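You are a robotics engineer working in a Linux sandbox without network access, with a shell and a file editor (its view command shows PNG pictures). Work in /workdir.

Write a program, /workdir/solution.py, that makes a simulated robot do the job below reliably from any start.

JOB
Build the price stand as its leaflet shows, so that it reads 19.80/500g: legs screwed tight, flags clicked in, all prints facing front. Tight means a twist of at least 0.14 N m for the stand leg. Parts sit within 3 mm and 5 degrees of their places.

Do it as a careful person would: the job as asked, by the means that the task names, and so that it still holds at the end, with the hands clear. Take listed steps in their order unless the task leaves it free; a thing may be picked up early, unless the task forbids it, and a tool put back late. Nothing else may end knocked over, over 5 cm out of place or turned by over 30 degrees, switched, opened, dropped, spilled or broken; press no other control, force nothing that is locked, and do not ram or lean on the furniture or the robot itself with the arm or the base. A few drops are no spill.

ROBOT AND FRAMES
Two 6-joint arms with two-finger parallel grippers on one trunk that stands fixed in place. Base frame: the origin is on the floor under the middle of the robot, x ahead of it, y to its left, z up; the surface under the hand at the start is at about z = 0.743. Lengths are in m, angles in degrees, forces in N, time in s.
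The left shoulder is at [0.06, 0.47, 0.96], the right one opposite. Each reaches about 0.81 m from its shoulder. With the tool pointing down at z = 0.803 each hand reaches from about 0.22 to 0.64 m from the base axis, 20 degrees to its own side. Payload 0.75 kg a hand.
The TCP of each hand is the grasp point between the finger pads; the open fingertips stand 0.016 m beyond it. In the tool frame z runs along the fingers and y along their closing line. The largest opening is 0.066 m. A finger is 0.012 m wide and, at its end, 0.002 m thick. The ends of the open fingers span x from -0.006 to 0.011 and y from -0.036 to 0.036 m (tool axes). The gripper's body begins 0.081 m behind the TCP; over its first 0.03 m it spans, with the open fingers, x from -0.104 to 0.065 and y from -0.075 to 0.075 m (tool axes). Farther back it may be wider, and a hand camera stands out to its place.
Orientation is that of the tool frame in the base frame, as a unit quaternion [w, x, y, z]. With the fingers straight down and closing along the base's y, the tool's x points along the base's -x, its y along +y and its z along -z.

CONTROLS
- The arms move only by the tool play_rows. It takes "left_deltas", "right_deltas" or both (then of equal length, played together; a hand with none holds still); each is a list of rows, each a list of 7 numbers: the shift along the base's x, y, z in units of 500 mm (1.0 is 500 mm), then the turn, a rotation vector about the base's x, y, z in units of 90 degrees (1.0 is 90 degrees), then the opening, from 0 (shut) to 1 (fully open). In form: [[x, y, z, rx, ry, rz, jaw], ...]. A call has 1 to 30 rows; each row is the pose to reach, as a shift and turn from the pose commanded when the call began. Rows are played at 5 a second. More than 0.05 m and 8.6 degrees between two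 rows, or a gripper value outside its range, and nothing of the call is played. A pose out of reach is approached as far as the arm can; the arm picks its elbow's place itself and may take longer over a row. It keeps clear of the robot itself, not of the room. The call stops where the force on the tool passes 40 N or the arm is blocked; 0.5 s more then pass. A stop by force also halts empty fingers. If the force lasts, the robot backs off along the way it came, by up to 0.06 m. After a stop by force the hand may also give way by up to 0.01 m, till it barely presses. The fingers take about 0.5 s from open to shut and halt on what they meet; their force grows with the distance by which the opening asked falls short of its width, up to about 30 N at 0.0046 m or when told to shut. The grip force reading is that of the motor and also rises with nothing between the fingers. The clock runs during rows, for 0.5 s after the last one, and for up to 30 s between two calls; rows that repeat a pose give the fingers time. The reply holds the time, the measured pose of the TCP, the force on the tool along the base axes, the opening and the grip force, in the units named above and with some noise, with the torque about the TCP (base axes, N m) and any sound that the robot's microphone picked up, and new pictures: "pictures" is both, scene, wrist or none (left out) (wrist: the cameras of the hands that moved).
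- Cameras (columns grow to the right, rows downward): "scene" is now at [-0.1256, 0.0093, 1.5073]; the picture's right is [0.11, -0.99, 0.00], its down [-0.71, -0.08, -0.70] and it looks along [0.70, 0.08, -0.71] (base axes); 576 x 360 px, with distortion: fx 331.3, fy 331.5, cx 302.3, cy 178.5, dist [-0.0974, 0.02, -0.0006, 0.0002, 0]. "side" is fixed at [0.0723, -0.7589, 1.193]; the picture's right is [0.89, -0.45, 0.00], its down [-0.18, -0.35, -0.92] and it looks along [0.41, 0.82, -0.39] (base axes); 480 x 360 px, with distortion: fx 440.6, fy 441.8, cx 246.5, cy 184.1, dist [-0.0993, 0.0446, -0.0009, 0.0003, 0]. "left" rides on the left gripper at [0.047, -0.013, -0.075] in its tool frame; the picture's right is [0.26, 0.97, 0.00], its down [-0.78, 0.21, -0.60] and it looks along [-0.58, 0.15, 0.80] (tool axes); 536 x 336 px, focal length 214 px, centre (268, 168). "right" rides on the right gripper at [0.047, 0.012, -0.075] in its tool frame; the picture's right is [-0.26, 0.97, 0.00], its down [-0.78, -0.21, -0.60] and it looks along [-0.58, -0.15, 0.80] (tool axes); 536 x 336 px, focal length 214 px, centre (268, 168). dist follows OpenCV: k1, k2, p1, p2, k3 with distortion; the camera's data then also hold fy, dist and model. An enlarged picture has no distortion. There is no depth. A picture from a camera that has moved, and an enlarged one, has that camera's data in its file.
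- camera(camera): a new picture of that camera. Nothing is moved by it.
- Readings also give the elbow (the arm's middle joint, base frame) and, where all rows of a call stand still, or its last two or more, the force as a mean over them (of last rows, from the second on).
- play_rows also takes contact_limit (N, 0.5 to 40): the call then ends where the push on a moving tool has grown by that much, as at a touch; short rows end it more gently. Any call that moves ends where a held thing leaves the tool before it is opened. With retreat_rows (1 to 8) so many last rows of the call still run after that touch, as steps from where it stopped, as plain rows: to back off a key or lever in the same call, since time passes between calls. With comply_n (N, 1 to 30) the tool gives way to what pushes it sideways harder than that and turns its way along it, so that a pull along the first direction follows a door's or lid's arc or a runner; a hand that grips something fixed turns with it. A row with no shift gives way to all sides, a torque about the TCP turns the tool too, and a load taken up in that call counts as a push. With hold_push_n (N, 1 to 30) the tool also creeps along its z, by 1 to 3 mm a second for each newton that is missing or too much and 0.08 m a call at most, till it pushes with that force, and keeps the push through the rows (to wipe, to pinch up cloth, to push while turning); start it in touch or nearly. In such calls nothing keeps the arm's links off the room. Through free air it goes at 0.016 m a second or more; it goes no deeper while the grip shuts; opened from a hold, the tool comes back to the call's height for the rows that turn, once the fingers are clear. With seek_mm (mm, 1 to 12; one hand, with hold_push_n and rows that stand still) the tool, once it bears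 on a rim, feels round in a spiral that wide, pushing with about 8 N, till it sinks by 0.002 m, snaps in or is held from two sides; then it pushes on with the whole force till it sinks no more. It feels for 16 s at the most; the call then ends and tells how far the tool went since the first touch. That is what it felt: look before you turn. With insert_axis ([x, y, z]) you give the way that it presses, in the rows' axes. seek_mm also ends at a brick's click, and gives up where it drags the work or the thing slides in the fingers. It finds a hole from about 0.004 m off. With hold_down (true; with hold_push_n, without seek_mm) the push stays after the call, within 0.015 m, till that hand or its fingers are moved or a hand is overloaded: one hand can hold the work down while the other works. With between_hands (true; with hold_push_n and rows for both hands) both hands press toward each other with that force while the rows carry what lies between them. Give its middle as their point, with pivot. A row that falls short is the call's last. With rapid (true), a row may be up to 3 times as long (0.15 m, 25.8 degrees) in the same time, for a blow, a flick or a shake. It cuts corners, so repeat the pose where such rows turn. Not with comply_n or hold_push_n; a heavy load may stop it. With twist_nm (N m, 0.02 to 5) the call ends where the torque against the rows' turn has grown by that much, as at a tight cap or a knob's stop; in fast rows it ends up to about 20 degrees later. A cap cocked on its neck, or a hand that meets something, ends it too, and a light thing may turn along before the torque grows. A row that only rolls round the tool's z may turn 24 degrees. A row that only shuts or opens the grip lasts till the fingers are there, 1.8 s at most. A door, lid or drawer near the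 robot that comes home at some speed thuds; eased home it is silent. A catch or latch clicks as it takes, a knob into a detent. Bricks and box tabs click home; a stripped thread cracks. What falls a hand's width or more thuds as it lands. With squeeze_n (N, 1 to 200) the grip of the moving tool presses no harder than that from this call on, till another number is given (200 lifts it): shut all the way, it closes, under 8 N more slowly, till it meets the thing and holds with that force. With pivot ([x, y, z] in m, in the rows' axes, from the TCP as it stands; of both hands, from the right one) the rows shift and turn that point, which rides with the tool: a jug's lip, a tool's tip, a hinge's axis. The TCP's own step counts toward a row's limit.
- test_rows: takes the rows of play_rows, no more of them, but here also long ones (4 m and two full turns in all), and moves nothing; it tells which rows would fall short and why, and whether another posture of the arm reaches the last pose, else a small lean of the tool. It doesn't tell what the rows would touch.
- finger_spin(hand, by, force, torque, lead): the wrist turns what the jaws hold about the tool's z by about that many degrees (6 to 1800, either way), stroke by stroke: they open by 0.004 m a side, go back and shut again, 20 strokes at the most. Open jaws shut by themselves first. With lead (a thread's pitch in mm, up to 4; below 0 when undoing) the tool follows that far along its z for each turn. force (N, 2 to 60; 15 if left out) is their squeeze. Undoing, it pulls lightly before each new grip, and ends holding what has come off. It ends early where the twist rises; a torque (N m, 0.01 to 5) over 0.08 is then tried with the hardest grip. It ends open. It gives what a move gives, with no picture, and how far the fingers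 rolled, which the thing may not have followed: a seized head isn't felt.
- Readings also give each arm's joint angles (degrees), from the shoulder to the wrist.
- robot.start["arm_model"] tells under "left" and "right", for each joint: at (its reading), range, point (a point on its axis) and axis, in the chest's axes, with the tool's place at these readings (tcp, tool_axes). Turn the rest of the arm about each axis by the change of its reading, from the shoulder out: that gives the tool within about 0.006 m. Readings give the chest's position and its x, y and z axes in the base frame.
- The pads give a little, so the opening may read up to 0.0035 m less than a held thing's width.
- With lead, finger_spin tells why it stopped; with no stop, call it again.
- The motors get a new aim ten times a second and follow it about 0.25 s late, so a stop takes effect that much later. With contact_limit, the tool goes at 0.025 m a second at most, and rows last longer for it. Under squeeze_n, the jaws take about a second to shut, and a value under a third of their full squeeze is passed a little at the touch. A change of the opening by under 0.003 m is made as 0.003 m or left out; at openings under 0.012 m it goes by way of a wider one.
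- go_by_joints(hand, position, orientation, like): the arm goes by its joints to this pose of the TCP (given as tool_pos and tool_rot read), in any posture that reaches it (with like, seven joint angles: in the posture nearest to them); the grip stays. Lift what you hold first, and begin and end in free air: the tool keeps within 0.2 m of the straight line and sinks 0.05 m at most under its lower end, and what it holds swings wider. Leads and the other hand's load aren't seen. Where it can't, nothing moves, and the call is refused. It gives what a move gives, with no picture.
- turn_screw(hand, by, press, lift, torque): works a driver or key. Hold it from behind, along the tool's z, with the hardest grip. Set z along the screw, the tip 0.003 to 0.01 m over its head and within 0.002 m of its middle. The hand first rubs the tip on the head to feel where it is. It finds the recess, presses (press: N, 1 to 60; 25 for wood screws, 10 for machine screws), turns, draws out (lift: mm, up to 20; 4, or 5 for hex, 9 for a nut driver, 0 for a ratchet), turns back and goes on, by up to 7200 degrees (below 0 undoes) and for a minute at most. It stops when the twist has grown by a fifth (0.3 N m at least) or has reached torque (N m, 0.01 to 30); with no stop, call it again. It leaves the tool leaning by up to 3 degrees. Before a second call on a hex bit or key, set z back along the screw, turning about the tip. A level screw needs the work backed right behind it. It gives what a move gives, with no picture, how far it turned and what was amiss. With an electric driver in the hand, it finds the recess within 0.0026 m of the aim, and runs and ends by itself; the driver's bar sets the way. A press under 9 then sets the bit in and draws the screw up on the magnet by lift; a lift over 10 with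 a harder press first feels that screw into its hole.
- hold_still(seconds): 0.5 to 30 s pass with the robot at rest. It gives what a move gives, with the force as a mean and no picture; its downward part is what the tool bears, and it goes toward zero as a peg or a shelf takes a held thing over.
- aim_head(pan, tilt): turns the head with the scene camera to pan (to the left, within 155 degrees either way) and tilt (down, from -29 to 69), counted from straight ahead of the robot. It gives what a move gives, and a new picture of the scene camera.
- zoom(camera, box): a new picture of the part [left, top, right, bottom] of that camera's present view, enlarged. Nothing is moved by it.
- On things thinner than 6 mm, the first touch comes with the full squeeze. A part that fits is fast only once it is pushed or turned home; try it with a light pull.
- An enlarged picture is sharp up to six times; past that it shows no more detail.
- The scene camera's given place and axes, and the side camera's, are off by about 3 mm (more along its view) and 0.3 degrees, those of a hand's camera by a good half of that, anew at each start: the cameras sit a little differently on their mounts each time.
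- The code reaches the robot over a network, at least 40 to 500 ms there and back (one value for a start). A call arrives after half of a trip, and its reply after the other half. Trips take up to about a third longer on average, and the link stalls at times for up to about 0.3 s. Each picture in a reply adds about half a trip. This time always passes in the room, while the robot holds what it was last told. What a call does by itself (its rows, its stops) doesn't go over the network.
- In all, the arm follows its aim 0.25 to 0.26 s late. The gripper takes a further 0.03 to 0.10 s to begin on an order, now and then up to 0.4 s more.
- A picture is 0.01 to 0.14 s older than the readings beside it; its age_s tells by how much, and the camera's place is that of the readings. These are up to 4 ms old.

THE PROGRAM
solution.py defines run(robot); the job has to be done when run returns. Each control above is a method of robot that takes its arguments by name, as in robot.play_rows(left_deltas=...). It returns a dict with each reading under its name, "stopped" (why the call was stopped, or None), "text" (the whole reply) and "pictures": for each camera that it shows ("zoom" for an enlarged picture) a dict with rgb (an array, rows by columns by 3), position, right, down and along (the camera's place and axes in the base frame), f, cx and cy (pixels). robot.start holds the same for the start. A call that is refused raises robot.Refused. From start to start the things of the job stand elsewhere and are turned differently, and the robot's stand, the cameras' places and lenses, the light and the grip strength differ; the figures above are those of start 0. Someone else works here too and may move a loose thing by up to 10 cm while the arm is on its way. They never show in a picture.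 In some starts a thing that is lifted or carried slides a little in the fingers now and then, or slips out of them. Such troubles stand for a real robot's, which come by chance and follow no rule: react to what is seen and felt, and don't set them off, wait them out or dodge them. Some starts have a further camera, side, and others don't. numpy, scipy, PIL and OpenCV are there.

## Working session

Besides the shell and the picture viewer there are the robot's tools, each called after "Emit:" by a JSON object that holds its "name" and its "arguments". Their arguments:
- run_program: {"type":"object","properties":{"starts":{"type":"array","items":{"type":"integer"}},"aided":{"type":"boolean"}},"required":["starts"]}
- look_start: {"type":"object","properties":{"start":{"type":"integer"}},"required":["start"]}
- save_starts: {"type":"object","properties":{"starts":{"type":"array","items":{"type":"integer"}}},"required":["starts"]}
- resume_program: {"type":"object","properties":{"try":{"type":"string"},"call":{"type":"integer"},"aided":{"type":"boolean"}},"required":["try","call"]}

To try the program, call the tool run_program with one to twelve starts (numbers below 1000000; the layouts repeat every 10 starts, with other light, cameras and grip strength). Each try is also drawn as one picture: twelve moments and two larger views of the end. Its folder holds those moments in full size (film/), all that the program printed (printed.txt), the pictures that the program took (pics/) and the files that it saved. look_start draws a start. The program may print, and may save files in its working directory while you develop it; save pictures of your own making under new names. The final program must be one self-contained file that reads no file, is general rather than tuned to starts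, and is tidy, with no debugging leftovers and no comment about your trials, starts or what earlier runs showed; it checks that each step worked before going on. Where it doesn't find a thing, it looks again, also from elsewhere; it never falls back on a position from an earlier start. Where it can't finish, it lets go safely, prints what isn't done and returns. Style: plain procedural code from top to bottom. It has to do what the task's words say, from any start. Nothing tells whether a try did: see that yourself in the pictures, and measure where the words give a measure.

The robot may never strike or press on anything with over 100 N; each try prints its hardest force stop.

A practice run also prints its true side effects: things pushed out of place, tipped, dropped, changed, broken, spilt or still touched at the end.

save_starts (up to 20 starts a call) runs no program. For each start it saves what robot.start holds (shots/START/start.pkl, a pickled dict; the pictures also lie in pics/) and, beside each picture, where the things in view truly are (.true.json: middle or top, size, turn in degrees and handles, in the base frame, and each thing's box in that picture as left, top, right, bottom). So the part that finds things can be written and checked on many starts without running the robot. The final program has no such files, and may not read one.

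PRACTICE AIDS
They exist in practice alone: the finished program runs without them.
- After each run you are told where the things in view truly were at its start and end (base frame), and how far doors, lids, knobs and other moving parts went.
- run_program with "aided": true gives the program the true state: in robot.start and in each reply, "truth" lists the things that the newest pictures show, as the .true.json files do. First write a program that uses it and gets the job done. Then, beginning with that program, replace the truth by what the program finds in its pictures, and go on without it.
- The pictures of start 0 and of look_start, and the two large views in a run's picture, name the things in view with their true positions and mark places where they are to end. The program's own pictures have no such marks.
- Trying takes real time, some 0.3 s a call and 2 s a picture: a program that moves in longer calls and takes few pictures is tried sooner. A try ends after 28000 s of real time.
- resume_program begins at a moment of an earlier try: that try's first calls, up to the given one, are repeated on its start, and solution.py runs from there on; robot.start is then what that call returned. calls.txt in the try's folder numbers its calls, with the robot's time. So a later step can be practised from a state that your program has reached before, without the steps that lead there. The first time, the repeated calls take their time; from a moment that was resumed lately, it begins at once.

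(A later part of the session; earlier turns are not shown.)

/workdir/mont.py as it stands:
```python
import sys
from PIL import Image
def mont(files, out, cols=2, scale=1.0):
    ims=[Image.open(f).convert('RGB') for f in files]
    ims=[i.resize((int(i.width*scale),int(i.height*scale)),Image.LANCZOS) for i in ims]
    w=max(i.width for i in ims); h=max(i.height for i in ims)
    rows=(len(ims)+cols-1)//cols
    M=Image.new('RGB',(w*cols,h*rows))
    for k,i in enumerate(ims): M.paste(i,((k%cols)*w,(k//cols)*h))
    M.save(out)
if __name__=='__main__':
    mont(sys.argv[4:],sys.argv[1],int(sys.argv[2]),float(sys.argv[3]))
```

View /workdir/tmp/a.png

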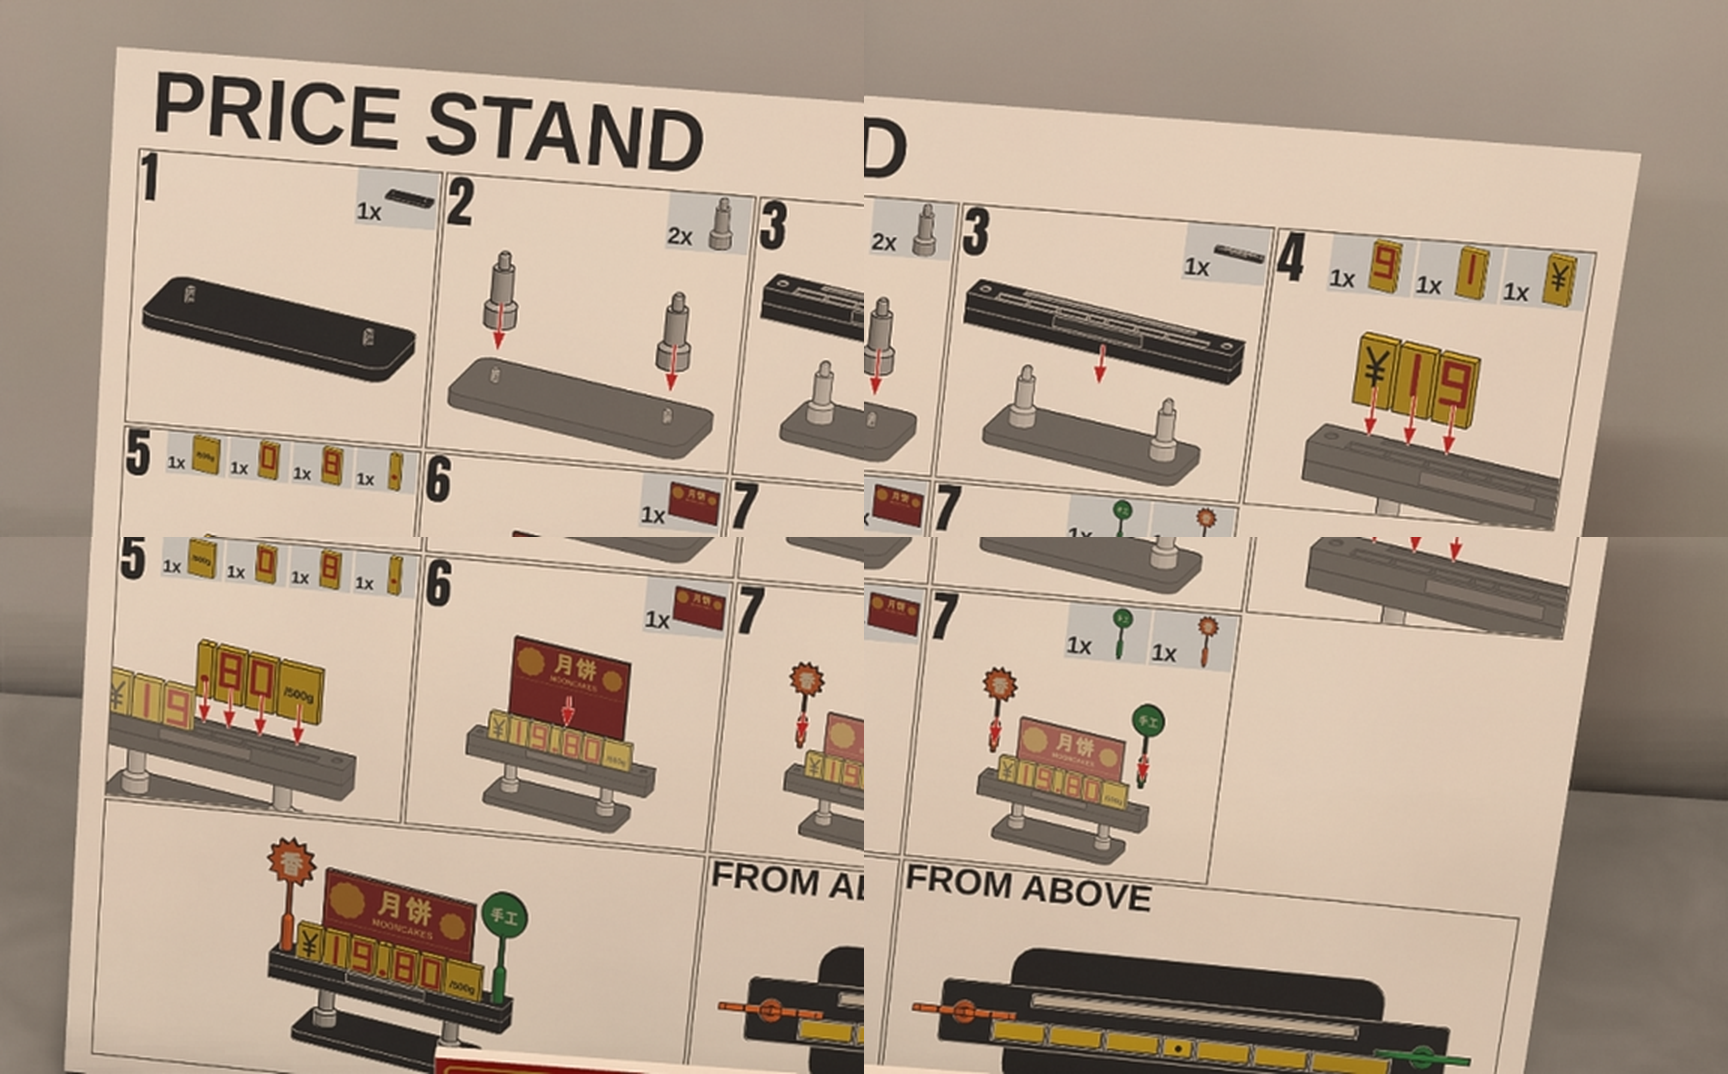

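View /workdir/tmp/b.png

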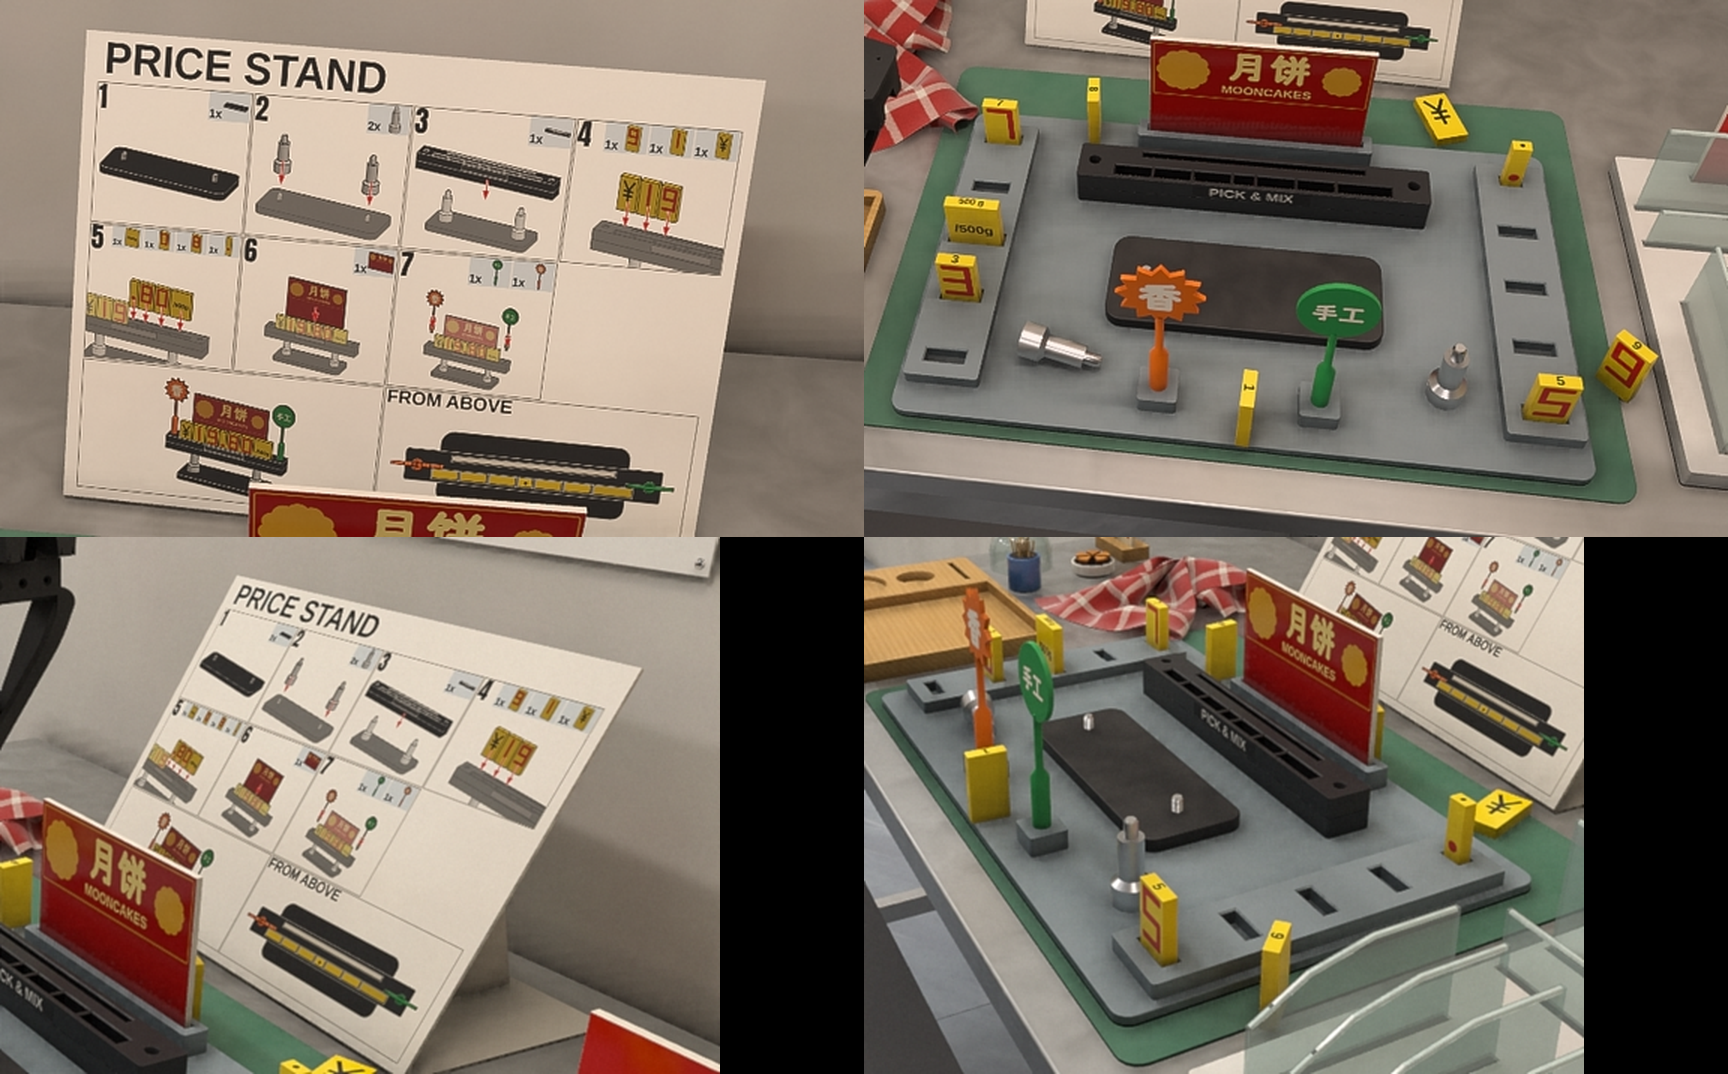

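```bash
cd /workdir; python3 - <<'E'
import json,glob,pickle
for s in range(20):
    T={}
    for f in glob.glob(f'shots/{s}/pics/*.true.json'):
        for t in json.load(open(f))['things']:
            T[(t['name'],tuple(t['centre']))]=t
    d=pickle.load(open(f'shots/{s}/start.pkl','rb'))
    print('== start',s, list(d['pictures']), d['head pan, tilt'], d['left_tool_pos'], d['right_tool_pos'], d['pictures']['scene']['position'], d['pictures']['scene']['f'])
    if s<12:
      for k in sorted(T):
        t=T[k]; print('   %-20s'%t['name'],t['centre'],t['size'],t['yaw'],t['tilt'],t['foot_top_z'], {a:b for a,b in t.items() if a not in ('name','centre','size','yaw','tilt','foot_top_z','box')})
E
```

```text
== start 0 ['scene', 'right', 'left', 'side'] [6.5, 45.5] [0.3447, 0.0731, 1.007] [0.3672, -0.1973, 1.0378] [-0.1256  0.0093  1.5073] 331.3
   green round flag     [0.33, -0.07, 0.831] [0.056, 0.014, 0.152] -90.0 0 [0.755, 0.907] {}
   number eight tile    [0.599, 0.136, 0.779] [0.03, 0.01, 0.056] -174.0 0 [0.751, 0.807] {}
   number five tile     [0.339, -0.235, 0.78] [0.03, 0.01, 0.056] -90.0 0 [0.752, 0.808] {}
   number nine tile     [0.382, -0.298, 0.771] [0.03, 0.01, 0.056] -136.0 0 [0.743, 0.799] {}
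   number one tile      [0.309, -0.016, 0.779] [0.03, 0.01, 0.056] 177.0 0 [0.751, 0.807] {}
   number three tile    [0.397, 0.215, 0.78] [0.03, 0.01, 0.056] -90.0 0 [0.752, 0.808] {}
   number zero tile     [0.625, -0.064, 0.771] [0.03, 0.01, 0.056] -108.0 0 [0.743, 0.799] {}
   orange star flag     [0.33, 0.05, 0.832] [0.062, 0.014, 0.155] -90.0 0 [0.755, 0.91] {}
   point tile           [0.571, -0.235, 0.78] [0.016, 0.01, 0.056] -90.0 0 [0.752, 0.808] {}
   red name card        [0.595, -0.01, 0.814] [0.19, 0.005, 0.125] -90.0 0 [0.752, 0.877] {}
   stand foot           [0.43, -0.01, 0.763] [0.22, 0.085, 0.024] -90.0 0 [0.751, 0.775] {}
   stand leg            [0.354, 0.127, 0.762] [0.028, 0.028, 0.063] -173.0 97 [0.74, 0.784] {}
   stand leg            [0.355, -0.165, 0.782] [0.028, 0.028, 0.063] -90.0 0 [0.751, 0.814] {}
   tile rail            [0.535, -0.01, 0.768] [0.3, 0.038, 0.034] -90.0 0 [0.751, 0.785] {}
   weight tile          [0.455, 0.215, 0.78] [0.044, 0.01, 0.056] -90.0 0 [0.752, 0.808] {}
   yuan tile            [0.656, -0.183, 0.748] [0.03, 0.01, 0.056] -71.0 90 [0.743, 0.753] {}
== start 1 ['scene', 'right', 'left', 'side'] [7.9, 44.3] [0.3452, 0.0715, 1.0098] [0.2596, -0.1276, 1.078] [-0.126   0.0113  1.51  ] 326.6
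   green round flag     [0.33, -0.07, 0.831] [0.056, 0.014, 0.152] -90.0 0 [0.755, 0.907] {}
   number eight tile    [0.471, 0.266, 0.771] [0.03, 0.01, 0.056] -22.0 0 [0.743, 0.799] {}
   number nine tile     [0.527, -0.188, 0.779] [0.03, 0.01, 0.056] -118.0 0 [0.751, 0.807] {}
   number one tile      [0.659, 0.212, 0.748] [0.03, 0.01, 0.056] -84.0 90 [0.743, 0.753] {}
   number three tile    [0.397, 0.215, 0.78] [0.03, 0.01, 0.056] -90.0 0 [0.752, 0.808] {}
   number zero tile     [0.308, -0.139, 0.779] [0.03, 0.01, 0.056] -67.0 0 [0.751, 0.807] {}
   orange star flag     [0.33, 0.05, 0.832] [0.062, 0.014, 0.155] -90.0 0 [0.755, 0.91] {}
   parts board          [0.455, -0.01, 0.756] [0.52, 0.32, 0.026] -90.0 0 [0.743, 0.769] {}
   point tile           [0.571, -0.235, 0.78] [0.016, 0.01, 0.056] -90.0 0 [0.752, 0.808] {}
   red name card        [0.595, -0.01, 0.814] [0.19, 0.005, 0.125] -90.0 0 [0.752, 0.877] {}
   stand foot           [0.43, -0.01, 0.763] [0.22, 0.085, 0.024] -90.0 0 [0.751, 0.775] {}
   stand leg            [0.359, 0.123, 0.762] [0.028, 0.028, 0.063] -84.0 97 [0.74, 0.784] {}
   stand leg            [0.369, -0.157, 0.762] [0.028, 0.028, 0.063] -70.0 97 [0.74, 0.784] {}
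   tile rail            [0.535, -0.01, 0.768] [0.3, 0.038, 0.034] -90.0 0 [0.751, 0.785] {}
   weight tile          [0.455, 0.215, 0.78] [0.044, 0.01, 0.056] -90.0 0 [0.752, 0.808] {}
   yuan tile            [0.414, -0.189, 0.779] [0.03, 0.01, 0.056] 123.0 0 [0.751, 0.807] {}
== start 2 ['scene', 'right', 'left', 'side'] [4.3, 45.8] [0.274, 0.0917, 1.0547] [0.312, -0.1661, 1.0804] [-0.1266  0.006   1.5079] 315.6
   clear divider        [0.39, -0.31, 0.79] [0.132, 0.004, 0.088] 0.0 0 [0.746, 0.834] {}
   green round flag     [0.33, -0.02, 0.831] [0.056, 0.014, 0.152] -90.0 0 [0.755, 0.907] {}
   number eight tile    [0.279, -0.034, 0.768] [0.03, 0.01, 0.056] 90.0 0 [0.74, 0.796] {}
   number five tile     [0.339, -0.185, 0.78] [0.03, 0.01, 0.056] -90.0 0 [0.752, 0.808] {}
   number nine tile     [0.417, -0.125, 0.779] [0.03, 0.01, 0.056] -20.0 0 [0.751, 0.807] {}
   number one tile      [0.583, 0.203, 0.779] [0.03, 0.01, 0.056] -119.0 0 [0.751, 0.807] {}
   number zero tile     [0.473, -0.24, 0.771] [0.03, 0.01, 0.056] -164.0 0 [0.743, 0.799] {}
   orange star flag     [0.33, 0.1, 0.832] [0.062, 0.014, 0.155] -90.0 0 [0.755, 0.91] {}
   point tile           [0.571, -0.185, 0.78] [0.016, 0.01, 0.056] -90.0 0 [0.752, 0.808] {}
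   red name card        [0.595, 0.04, 0.814] [0.19, 0.005, 0.125] -90.0 0 [0.752, 0.877] {}
   stand foot           [0.43, 0.04, 0.763] [0.22, 0.085, 0.024] -90.0 0 [0.751, 0.775] {}
   stand leg            [0.329, 0.177, 0.762] [0.028, 0.028, 0.063] -153.0 97 [0.74, 0.784] {}
   stand leg            [0.344, -0.127, 0.762] [0.028, 0.028, 0.063] -84.0 97 [0.74, 0.784] {}
   tile rail            [0.535, 0.04, 0.768] [0.3, 0.038, 0.034] -90.0 0 [0.751, 0.785] {}
   weight tile          [0.455, 0.265, 0.78] [0.044, 0.01, 0.056] -90.0 0 [0.752, 0.808] {}
   yuan tile            [0.403, -0.245, 0.771] [0.03, 0.01, 0.056] 63.0 0 [0.743, 0.799] {}
== start 3 ['scene', 'right', 'left', 'side'] [-13.4, 47.6] [0.3338, 0.1142, 1.0177] [0.3433, -0.2382, 1.0846] [-0.13   -0.0185  1.5054] 293.7
   green round flag     [0.33, -0.07, 0.831] [0.056, 0.014, 0.152] -90.0 0 [0.755, 0.907] {}
   number eight tile    [0.251, 0.133, 0.745] [0.03, 0.01, 0.056] 91.0 90 [0.74, 0.75] {}
   number five tile     [0.339, -0.235, 0.78] [0.03, 0.01, 0.056] -90.0 0 [0.752, 0.808] {}
   number nine tile     [0.303, -0.171, 0.779] [0.03, 0.01, 0.056] 91.0 0 [0.751, 0.807] {}
   number one tile      [0.36, 0.278, 0.771] [0.03, 0.01, 0.056] -127.0 0 [0.743, 0.799] {}
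   number three tile    [0.397, 0.215, 0.78] [0.03, 0.01, 0.056] -90.0 0 [0.752, 0.808] {}
   number zero tile     [0.657, -0.208, 0.748] [0.03, 0.01, 0.056] -79.0 90 [0.743, 0.753] {}
   orange star flag     [0.33, 0.05, 0.832] [0.062, 0.014, 0.155] -90.0 0 [0.755, 0.91] {}
   point tile           [0.571, -0.235, 0.78] [0.016, 0.01, 0.056] -90.0 0 [0.752, 0.808] {}
   red name card        [0.595, -0.01, 0.814] [0.19, 0.005, 0.125] -90.0 0 [0.752, 0.877] {}
   stand foot           [0.43, -0.01, 0.763] [0.22, 0.085, 0.024] -90.0 0 [0.751, 0.775] {}
   stand leg            [0.355, -0.165, 0.782] [0.028, 0.028, 0.063] -90.0 0 [0.751, 0.814] {}
   stand leg            [0.355, 0.145, 0.782] [0.028, 0.028, 0.063] -90.0 0 [0.751, 0.814] {}
   tile rail            [0.535, -0.01, 0.768] [0.3, 0.038, 0.034] -90.0 0 [0.751, 0.785] {}
   weight tile          [0.455, 0.215, 0.78] [0.044, 0.01, 0.056] -90.0 0 [0.752, 0.808] {}
   yuan tile            [0.529, -0.32, 0.764] [0.03, 0.01, 0.056] 161.0 45 [0.739, 0.789] {}
== start 4 ['scene', 'right', 'left', 'side'] [-5.5, 48.9] [0.3505, 0.2263, 1.0573] [0.3239, -0.1394, 1.016] [-0.1294 -0.0075  1.5036] 346.5
   clear divider        [0.39, -0.298, 0.79] [0.132, 0.004, 0.088] 0.0 0 [0.746, 0.834] {}
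   clear divider        [0.39, -0.26, 0.79] [0.132, 0.004, 0.088] 0.0 0 [0.746, 0.834] {}
   green round flag     [0.33, 0.03, 0.831] [0.056, 0.014, 0.152] -90.0 0 [0.755, 0.907] {}
   number eight tile    [0.371, 0.37, 0.771] [0.03, 0.01, 0.056] -50.0 0 [0.743, 0.799] {}
   number five tile     [0.339, -0.135, 0.78] [0.03, 0.01, 0.056] -90.0 0 [0.752, 0.808] {}
   number nine tile     [0.603, -0.225, 0.761] [0.03, 0.01, 0.056] -165.0 59 [0.74, 0.782] {}
   number one tile      [0.486, 0.245, 0.779] [0.03, 0.01, 0.056] 69.0 0 [0.751, 0.807] {}
   number zero tile     [0.376, -0.051, 0.779] [0.03, 0.01, 0.056] -173.0 0 [0.751, 0.807] {}
   orange star flag     [0.33, 0.15, 0.832] [0.062, 0.014, 0.155] -90.0 0 [0.755, 0.91] {}
   point tile           [0.571, -0.135, 0.78] [0.016, 0.01, 0.056] -90.0 0 [0.752, 0.808] {}
   red name card        [0.595, 0.09, 0.814] [0.19, 0.005, 0.125] -90.0 0 [0.752, 0.877] {}
   stand leg            [0.355, 0.245, 0.782] [0.028, 0.028, 0.063] -90.0 0 [0.751, 0.814] {}
   stand leg            [0.373, -0.084, 0.763] [0.028, 0.028, 0.063] -20.0 98 [0.743, 0.782] {}
   tile rail            [0.535, 0.09, 0.768] [0.3, 0.038, 0.034] -90.0 0 [0.751, 0.785] {}
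   weight tile          [0.455, 0.315, 0.78] [0.044, 0.01, 0.056] -90.0 0 [0.752, 0.808] {}
   yuan tile            [0.446, -0.072, 0.779] [0.03, 0.01, 0.056] 141.0 0 [0.751, 0.807] {}
== start 5 ['scene', 'right', 'left', 'side'] [-11.5, 45.1] [0.2881, 0.0147, 1.0534] [0.3185, -0.3273, 1.0364] [-0.1274 -0.0163  1.509 ] 335.2
   clear divider        [0.39, -0.498, 0.79] [0.132, 0.004, 0.088] 0.0 0 [0.746, 0.834] {}
   clear divider        [0.39, -0.46, 0.79] [0.132, 0.004, 0.088] 0.0 0 [0.746, 0.834] {}
   green round flag     [0.33, -0.17, 0.831] [0.056, 0.014, 0.152] -90.0 0 [0.755, 0.907] {}
   number eight tile    [0.434, 0.053, 0.779] [0.03, 0.01, 0.056] -72.0 0 [0.751, 0.807] {}
   number five tile     [0.339, -0.335, 0.78] [0.03, 0.01, 0.056] -90.0 0 [0.752, 0.808] {}
   number nine tile     [0.4, -0.419, 0.76] [0.03, 0.01, 0.056] 14.0 67 [0.743, 0.777] {}
   number one tile      [0.578, 0.021, 0.779] [0.03, 0.01, 0.056] 71.0 0 [0.751, 0.807] {}
   number zero tile     [0.431, -0.256, 0.779] [0.03, 0.01, 0.056] 119.0 0 [0.751, 0.807] {}
   orange star flag     [0.33, -0.05, 0.832] [0.062, 0.014, 0.155] -90.0 0 [0.755, 0.91] {}
   point tile           [0.571, -0.335, 0.78] [0.016, 0.01, 0.056] -90.0 0 [0.752, 0.808] {}
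   red name card        [0.595, -0.11, 0.814] [0.19, 0.005, 0.125] -90.0 0 [0.752, 0.877] {}
   stand leg            [0.353, 0.032, 0.762] [0.028, 0.028, 0.063] 161.0 97 [0.74, 0.784] {}
   stand leg            [0.355, -0.265, 0.782] [0.028, 0.028, 0.063] -90.0 0 [0.751, 0.814] {}
   tile rail            [0.535, -0.11, 0.768] [0.3, 0.038, 0.034] -90.0 0 [0.751, 0.785] {}
   weight tile          [0.455, 0.115, 0.78] [0.044, 0.01, 0.056] -90.0 0 [0.752, 0.808] {}
   yuan tile            [0.504, -0.387, 0.771] [0.03, 0.01, 0.056] -22.0 0 [0.743, 0.799] {}
== start 6 ['scene', 'right', 'left', 'side'] [14.9, 45.4] [0.3469, 0.0608, 1.0072] [0.3432, -0.2384, 1.0811] [-0.1288  0.0208  1.5086] 323.6
   green round flag     [0.33, -0.07, 0.831] [0.056, 0.014, 0.152] -90.0 0 [0.755, 0.907] {}
   number eight tile    [0.298, 0.256, 0.771] [0.03, 0.01, 0.056] 52.0 0 [0.743, 0.799] {}
   number nine tile     [0.328, -0.117, 0.779] [0.03, 0.01, 0.056] -4.0 0 [0.751, 0.807] {}
   number one tile      [0.604, 0.117, 0.779] [0.03, 0.01, 0.056] -179.0 0 [0.751, 0.807] {}
   number three tile    [0.397, 0.215, 0.78] [0.03, 0.01, 0.056] -90.0 0 [0.752, 0.808] {}
   number zero tile     [0.631, -0.329, 0.745] [0.03, 0.01, 0.056] 5.0 90 [0.74, 0.75] {}
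   orange star flag     [0.33, 0.05, 0.832] [0.062, 0.014, 0.155] -90.0 0 [0.755, 0.91] {}
   parts board          [0.455, -0.01, 0.756] [0.52, 0.32, 0.026] -90.0 0 [0.743, 0.769] {}
   point tile           [0.571, -0.235, 0.78] [0.016, 0.01, 0.056] -90.0 0 [0.752, 0.808] {}
   red name card        [0.595, -0.01, 0.814] [0.19, 0.005, 0.125] -90.0 0 [0.752, 0.877] {}
   stand foot           [0.43, -0.01, 0.763] [0.22, 0.085, 0.024] -90.0 0 [0.751, 0.775] {}
   stand leg            [0.355, -0.165, 0.782] [0.028, 0.028, 0.063] -90.0 0 [0.751, 0.814] {}
   stand leg            [0.366, 0.143, 0.762] [0.028, 0.028, 0.063] -135.0 97 [0.74, 0.784] {}
   tile rail            [0.535, -0.01, 0.768] [0.3, 0.038, 0.034] -90.0 0 [0.751, 0.785] {}
   weight tile          [0.455, 0.215, 0.78] [0.044, 0.01, 0.056] -90.0 0 [0.752, 0.808] {}
   yuan tile            [0.311, -0.184, 0.779] [0.03, 0.01, 0.056] 46.0 0 [0.751, 0.807] {}
== start 7 ['scene', 'right', 'left', 'side'] [-1.2, 56.4] [0.3369, 0.1034, 1.0035] [0.4041, -0.3083, 1.0686] [-1.3640e-01 -1.4000e-03  1.4938e+00] 299.9
   clear divider        [0.44, -0.41, 0.79] [0.132, 0.004, 0.088] 0.0 0 [0.746, 0.834] {}
   green round flag     [0.38, -0.1, 0.831] [0.056, 0.014, 0.152] -90.0 0 [0.755, 0.907] {}
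   number eight tile    [0.5, 0.132, 0.779] [0.03, 0.01, 0.056] -10.0 0 [0.751, 0.807] {}
   number five tile     [0.389, -0.265, 0.78] [0.03, 0.01, 0.056] -90.0 0 [0.752, 0.808] {}
   number nine tile     [0.348, -0.069, 0.779] [0.03, 0.01, 0.056] 88.0 0 [0.751, 0.807] {}
   number one tile      [0.612, 0.135, 0.78] [0.03, 0.01, 0.056] 32.0 0 [0.752, 0.808] {}
   number three tile    [0.447, 0.185, 0.78] [0.03, 0.01, 0.056] -90.0 0 [0.752, 0.808] {}
   number zero tile     [0.588, -0.337, 0.771] [0.03, 0.01, 0.056] 17.0 0 [0.743, 0.799] {}
   orange star flag     [0.38, 0.02, 0.833] [0.062, 0.014, 0.155] -90.0 0 [0.755, 0.91] {}
   point tile           [0.621, -0.265, 0.781] [0.016, 0.01, 0.056] -90.0 0 [0.753, 0.809] {}
   red name card        [0.645, -0.04, 0.815] [0.19, 0.005, 0.125] -90.0 0 [0.753, 0.878] {}
   stand leg            [0.393, 0.122, 0.762] [0.028, 0.028, 0.063] 94.0 97 [0.74, 0.784] {}
   stand leg            [0.405, -0.195, 0.783] [0.028, 0.028, 0.063] -90.0 0 [0.751, 0.814] {}
   tile rail            [0.561, -0.051, 0.769] [0.3, 0.038, 0.034] -91.0 0 [0.752, 0.786] {}
   weight tile          [0.505, 0.185, 0.78] [0.044, 0.01, 0.056] -90.0 0 [0.752, 0.808] {}
   yuan tile            [0.475, -0.328, 0.771] [0.03, 0.01, 0.056] 34.0 0 [0.743, 0.799] {}
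== start 8 ['scene', 'right', 'left', 'side'] [-7.2, 56.6] [0.32, 0.151, 1.0427] [0.3397, -0.0921, 1.0108] [-0.1371 -0.0089  1.4936] 281.2
   clear divider        [0.44, -0.298, 0.79] [0.132, 0.004, 0.088] 0.0 0 [0.746, 0.834] {}
   clear divider        [0.44, -0.26, 0.79] [0.132, 0.004, 0.088] 0.0 0 [0.746, 0.834] {}
   green round flag     [0.38, 0.03, 0.831] [0.056, 0.014, 0.152] -90.0 0 [0.755, 0.907] {}
   number eight tile    [0.348, 0.299, 0.779] [0.03, 0.01, 0.056] 85.0 0 [0.751, 0.807] {}
   number five tile     [0.389, -0.135, 0.78] [0.03, 0.01, 0.056] -90.0 0 [0.752, 0.808] {}
   number nine tile     [0.417, 0.006, 0.779] [0.03, 0.01, 0.056] 101.0 0 [0.751, 0.807] {}
   number one tile      [0.607, 0.268, 0.779] [0.03, 0.01, 0.056] 5.0 0 [0.751, 0.807] {}
   number zero tile     [0.566, -0.208, 0.757] [0.03, 0.01, 0.056] -120.0 81 [0.743, 0.771] {}
   orange star flag     [0.38, 0.15, 0.832] [0.062, 0.014, 0.155] -90.0 0 [0.755, 0.91] {}
   point tile           [0.621, -0.135, 0.78] [0.016, 0.01, 0.056] -90.0 0 [0.752, 0.808] {}
   red name card        [0.645, 0.09, 0.814] [0.19, 0.005, 0.125] -90.0 0 [0.752, 0.877] {}
   stand leg            [0.404, 0.262, 0.762] [0.028, 0.028, 0.063] -72.0 97 [0.74, 0.784] {}
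   stand leg            [0.405, -0.065, 0.782] [0.028, 0.028, 0.063] -90.0 0 [0.751, 0.814] {}
   tile rail            [0.582, 0.061, 0.768] [0.3, 0.038, 0.034] 91.0 0 [0.751, 0.785] {}
   weight tile          [0.505, 0.315, 0.78] [0.044, 0.01, 0.056] -90.0 0 [0.752, 0.808] {}
   yuan tile            [0.491, -0.185, 0.771] [0.03, 0.01, 0.056] 48.0 0 [0.743, 0.799] {}
== start 9 ['scene', 'right', 'left', 'side'] [12.4, 56.5] [0.3091, 0.171, 1.052] [0.2752, -0.0849, 1.0646] [-0.1381  0.0151  1.4938] 262.6
   green round flag     [0.33, 0.03, 0.831] [0.056, 0.014, 0.152] -90.0 0 [0.755, 0.907] {}
   number eight tile    [0.535, 0.269, 0.779] [0.03, 0.01, 0.056] 121.0 0 [0.751, 0.807] {}
   number five tile     [0.339, -0.135, 0.78] [0.03, 0.01, 0.056] -90.0 0 [0.752, 0.808] {}
   number nine tile     [0.298, -0.036, 0.779] [0.03, 0.01, 0.056] 128.0 0 [0.751, 0.807] {}
   number one tile      [0.455, 0.262, 0.779] [0.03, 0.01, 0.056] 42.0 0 [0.751, 0.807] {}
   number three tile    [0.397, 0.315, 0.78] [0.03, 0.01, 0.056] -90.0 0 [0.752, 0.808] {}
   number zero tile     [0.302, -0.159, 0.779] [0.03, 0.01, 0.056] -99.0 0 [0.751, 0.807] {}
   orange star flag     [0.33, 0.15, 0.832] [0.062, 0.014, 0.155] -90.0 0 [0.755, 0.91] {}
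   point tile           [0.571, -0.135, 0.78] [0.016, 0.01, 0.056] -90.0 0 [0.752, 0.808] {}
   red name card        [0.595, 0.09, 0.814] [0.19, 0.005, 0.125] -90.0 0 [0.752, 0.877] {}
   stand foot           [0.43, 0.09, 0.763] [0.22, 0.085, 0.024] -90.0 0 [0.751, 0.775] {}
   stand leg            [0.354, 0.252, 0.762] [0.028, 0.028, 0.063] -87.0 97 [0.74, 0.784] {}
   stand leg            [0.378, -0.076, 0.764] [0.028, 0.028, 0.063] 22.0 91 [0.745, 0.783] {}
   tile rail            [0.535, 0.09, 0.768] [0.3, 0.038, 0.034] -90.0 0 [0.751, 0.785] {}
   weight tile          [0.455, 0.315, 0.78] [0.044, 0.01, 0.056] -90.0 0 [0.752, 0.808] {}
   yuan tile            [0.307, -0.115, 0.779] [0.03, 0.01, 0.056] 69.0 0 [0.751, 0.807] {}
== start 10 ['scene', 'right', 'left', 'side'] [-10.8, 43.8] [0.3305, 0.1241, 1.0263] [0.3511, -0.2248, 1.0121] [-0.1262 -0.0154  1.5108] 257.0
   clear divider        [0.39, -0.36, 0.79] [0.132, 0.004, 0.088] 0.0 0 [0.746, 0.834] {}
   green round flag     [0.33, -0.07, 0.831] [0.056, 0.014, 0.152] -90.0 0 [0.755, 0.907] {}
   number eight tile    [0.599, 0.136, 0.779] [0.03, 0.01, 0.056] -174.0 0 [0.751, 0.807] {}
   number five tile     [0.339, -0.235, 0.78] [0.03, 0.01, 0.056] -90.0 0 [0.752, 0.808] {}
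   number nine tile     [0.382, -0.298, 0.771] [0.03, 0.01, 0.056] -136.0 0 [0.743, 0.799] {}
   number one tile      [0.309, -0.016, 0.779] [0.03, 0.01, 0.056] 176.0 0 [0.751, 0.807] {}
   number three tile    [0.397, 0.215, 0.78] [0.03, 0.01, 0.056] -90.0 0 [0.752, 0.808] {}
   number zero tile     [0.625, -0.064, 0.771] [0.03, 0.01, 0.056] -108.0 0 [0.743, 0.799] {}
   orange star flag     [0.33, 0.05, 0.832] [0.062, 0.014, 0.155] -90.0 0 [0.755, 0.91] {}
   point tile           [0.571, -0.235, 0.78] [0.016, 0.01, 0.056] -90.0 0 [0.752, 0.808] {}
   red name card        [0.595, -0.01, 0.814] [0.19, 0.005, 0.125] -90.0 0 [0.752, 0.877] {}
   stand leg            [0.354, 0.127, 0.762] [0.028, 0.028, 0.063] -173.0 97 [0.74, 0.784] {}
   stand leg            [0.355, -0.165, 0.782] [0.028, 0.028, 0.063] -90.0 0 [0.751, 0.814] {}
   tile rail            [0.535, -0.01, 0.768] [0.3, 0.038, 0.034] -90.0 0 [0.751, 0.785] {}
   weight tile          [0.455, 0.215, 0.78] [0.044, 0.01, 0.056] -90.0 0 [0.752, 0.808] {}
   yuan tile            [0.656, -0.183, 0.748] [0.03, 0.01, 0.056] -71.0 90 [0.743, 0.753] {}
== start 11 ['scene', 'right', 'left', 'side'] [-10.0, 49.1] [0.3346, 0.1119, 1.0174] [0.2583, -0.1297, 1.0992] [-0.1304 -0.0135  1.5034] 311.3
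   green round flag     [0.33, -0.07, 0.831] [0.056, 0.014, 0.152] -90.0 0 [0.755, 0.907] {}
   number eight tile    [0.471, 0.266, 0.771] [0.03, 0.01, 0.056] -22.0 0 [0.743, 0.799] {}
   number nine tile     [0.527, -0.188, 0.779] [0.03, 0.01, 0.056] -118.0 0 [0.751, 0.807] {}
   number one tile      [0.659, 0.212, 0.748] [0.03, 0.01, 0.056] -84.0 90 [0.743, 0.753] {}
   number three tile    [0.397, 0.215, 0.78] [0.03, 0.01, 0.056] -90.0 0 [0.752, 0.808] {}
   number zero tile     [0.308, -0.139, 0.779] [0.03, 0.01, 0.056] -67.0 0 [0.751, 0.807] {}
   orange star flag     [0.33, 0.05, 0.832] [0.062, 0.014, 0.155] -90.0 0 [0.755, 0.91] {}
   parts board          [0.455, -0.01, 0.756] [0.52, 0.32, 0.026] -90.0 0 [0.743, 0.769] {}
   point tile           [0.571, -0.235, 0.78] [0.016, 0.01, 0.056] -90.0 0 [0.752, 0.808] {}
   red name card        [0.595, -0.01, 0.814] [0.19, 0.005, 0.125] -90.0 0 [0.752, 0.877] {}
   stand foot           [0.43, -0.01, 0.763] [0.22, 0.085, 0.024] -90.0 0 [0.751, 0.775] {}
   stand leg            [0.359, 0.123, 0.762] [0.028, 0.028, 0.063] -84.0 97 [0.74, 0.784] {}
   stand leg            [0.369, -0.157, 0.762] [0.028, 0.028, 0.063] -70.0 97 [0.74, 0.784] {}
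   tile rail            [0.535, -0.01, 0.768] [0.3, 0.038, 0.034] -90.0 0 [0.751, 0.785] {}
   weight tile          [0.455, 0.215, 0.78] [0.044, 0.01, 0.056] -90.0 0 [0.752, 0.808] {}
   yuan tile            [0.414, -0.189, 0.779] [0.03, 0.01, 0.056] 123.0 0 [0.751, 0.807] {}
== start 12 ['scene', 'right', 'left', 'side'] [0.2, 51.2] [0.3389, 0.0968, 0.9754] [0.316, -0.1586, 1.0478] [-1.3110e-01  3.0000e-04  1.5005e+00] 300.9
== start 13 ['scene', 'right', 'left', 'side'] [9.2, 43.8] [0.3449, 0.0733, 1.0244] [0.3094, -0.1705, 1.0821] [-0.1258  0.0132  1.5107] 281.2
== start 14 ['scene', 'right', 'left', 'side'] [-4.0, 42.4] [0.3624, 0.2059, 1.0539] [0.3855, -0.1567, 0.975] [-0.1239 -0.0059  1.5129] 303.1
== start 15 ['scene', 'right', 'left', 'side'] [-14.1, 48.6] [0.2871, 0.0287, 1.0428] [0.3452, -0.2851, 1.085] [-0.1311 -0.019   1.504 ] 311.8
== start 16 ['scene', 'right', 'left', 'side'] [1.6, 50.9] [0.3446, 0.073, 0.9746] [0.3103, -0.1688, 1.0883] [-0.1308  0.002   1.501 ] 333.5
== start 17 ['scene', 'right', 'left', 'side'] [-18.4, 48.0] [0.3476, 0.0558, 0.9956] [0.3749, -0.2836, 1.003] [-0.1323 -0.0249  1.5048] 332.1
== start 18 ['scene', 'right', 'left', 'side'] [12.9, 43.8] [0.3474, 0.2326, 1.0919] [0.3439, -0.0775, 1.0081] [-0.1268  0.0183  1.5107] 331.0
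== start 19 ['scene', 'right', 'left', 'side'] [-0.6, 45.0] [0.3999, 0.251, 0.9991] [0.3365, -0.1028, 1.0203] [-1.257e-01 -9.000e-04  1.509e+00] 273.7
```

```bash
cd /workdir; python3 mont.py tmp/a.png 3 1.1 shots/{1,2,3,4,5,6,7,8,9}/pics/000_scene.png
```

```text
(no output)
```

View /workdir/tmp/a.png

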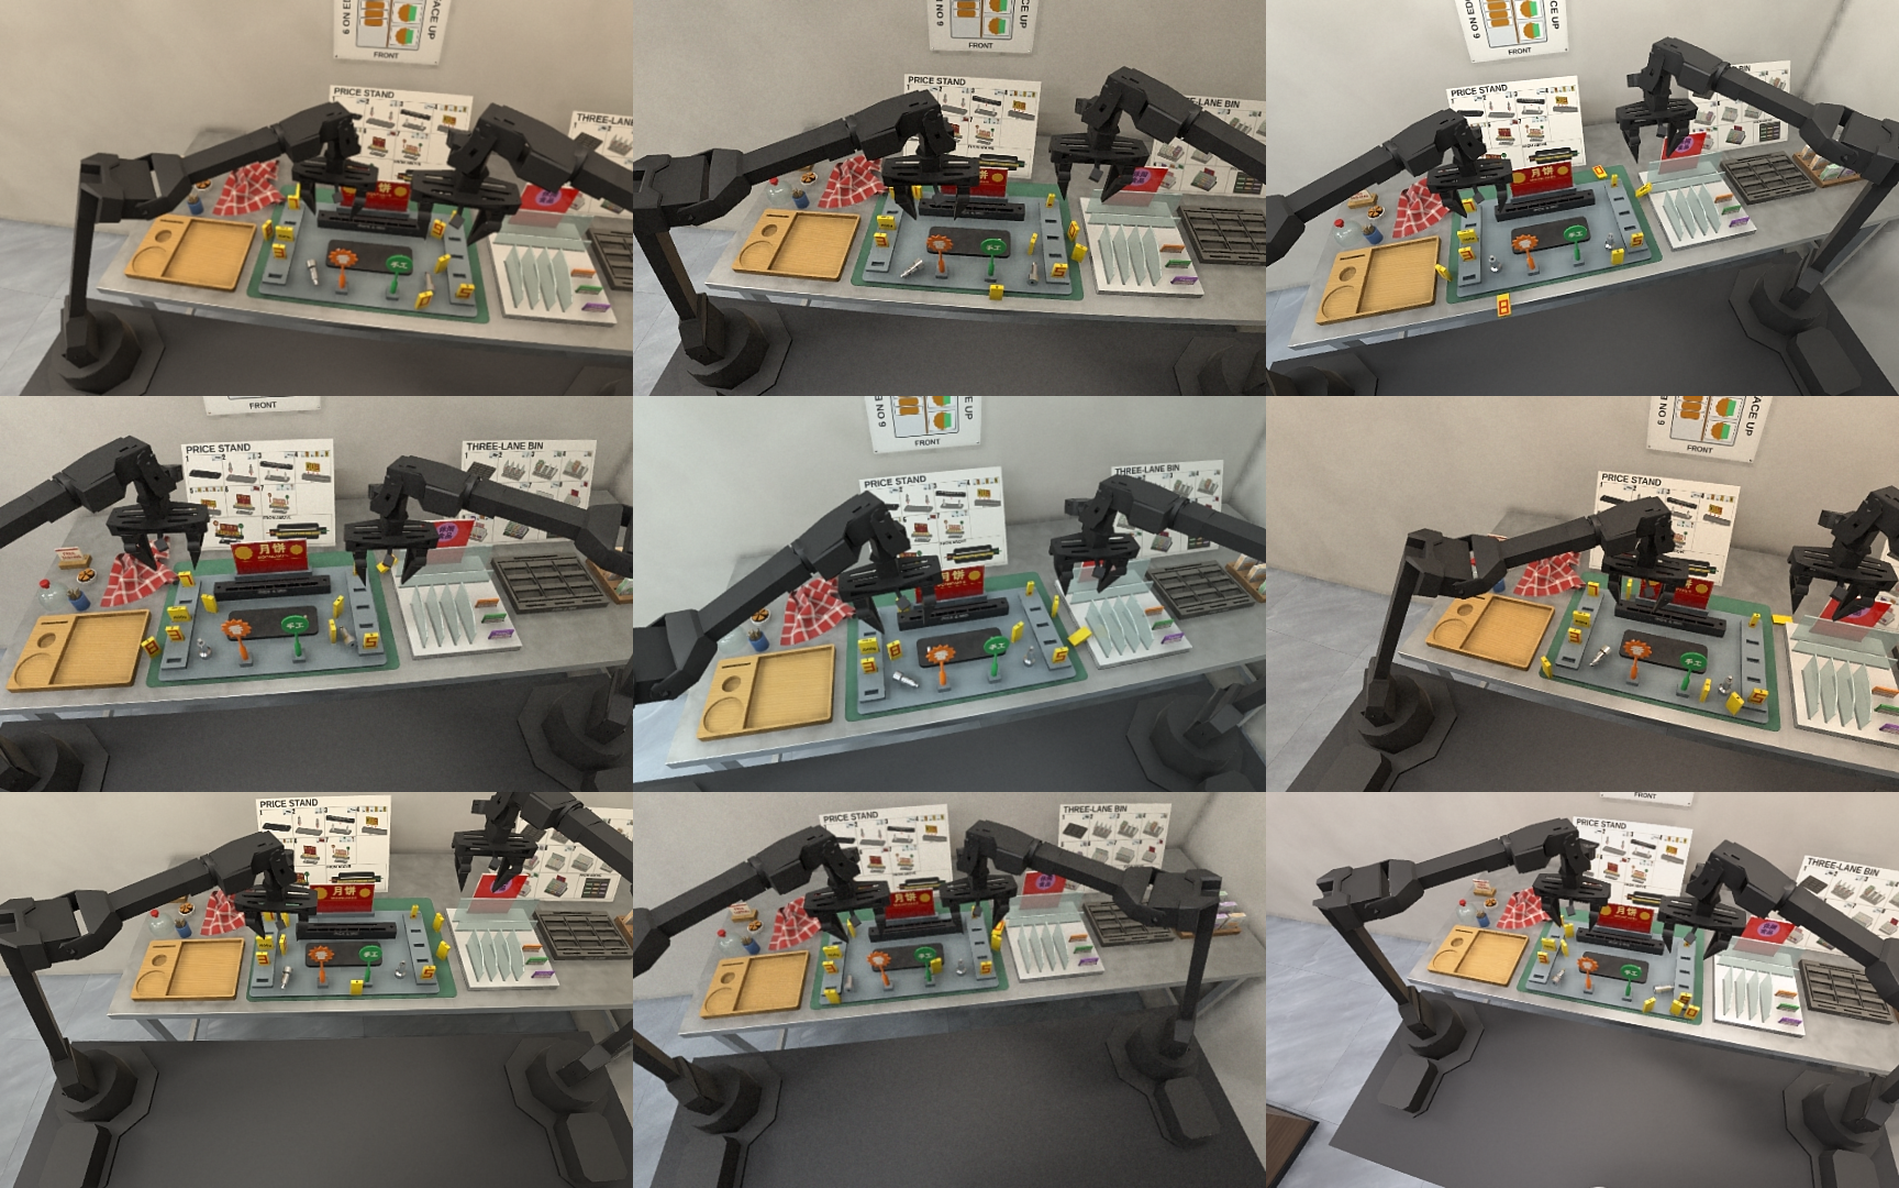

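```bash
cd /workdir; cat > solution.py <<'E'
import numpy as np, os, sys, time, pickle
from scipy.spatial.transform import Rotation as Rot
def q2R(q): return Rot.from_quat([q[1],q[2],q[3],q[0]]).as_matrix()
def R2q(R):
    q=Rot.from_matrix(R).as_quat(); return [float(q[3]),float(q[0]),float(q[1]),float(q[2])]
LOG=[]
def run(robot):
    print(os.getcwd(), [m for m in dir(robot) if not m.startswith('_')])
    def show(tag,r,h='right'):
        print(tag, r['clock'], r[h+'_tool_pos'], r[h+'_tool_rot'], r[h+'_wrist_force'], r[h+'_moment'], r[h+'_joint angles'], r['stopped'])
        LOG.append((tag,{k:v for k,v in r.items() if k!='pictures'}))
    r = robot.play_rows(left_deltas=[[-0.01*i, 0.05*i, 0, 0,0,0,1] for i in range(1,11)], pictures="none")
    show('s',r)
    r = robot.go_by_joints(hand='right', position=[0.42,-0.16,0.95], orientation=[0,0,1,0])
    print(r['text'])
    show('gbj',r)
    r = robot.hold_still(seconds=2); show('hold',r)
    for ax in range(3):
        for sgn,n in ((1,8),(-1,12),(1,4)):
            for k in range(n):
                d=[0,0,0,0,0,0,1]; d[ax]=sgn*0.002/0.5
                r=robot.play_rows(right_deltas=[d],pictures='none'); show('ax%d %+d'%(ax,sgn),r)
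    # decaying dither
    for amp in (0.01,0.02):
      for rep in range(2):
        rows=[]
        for k in range(16):
            a=amp*(1-k/15)
            rows.append([a*np.cos(k*np.pi*2/3)/0.5*0.7,a*np.sin(k*np.pi*2/3)/0.5*0.7,a*(-1)**k/0.5*0.5,0,0,0,1])
        r=robot.play_rows(right_deltas=rows,pictures='none'); show('dither',r)
    pickle.dump(LOG,open('log.pkl','wb'))
E
```

```text
(no output)
```

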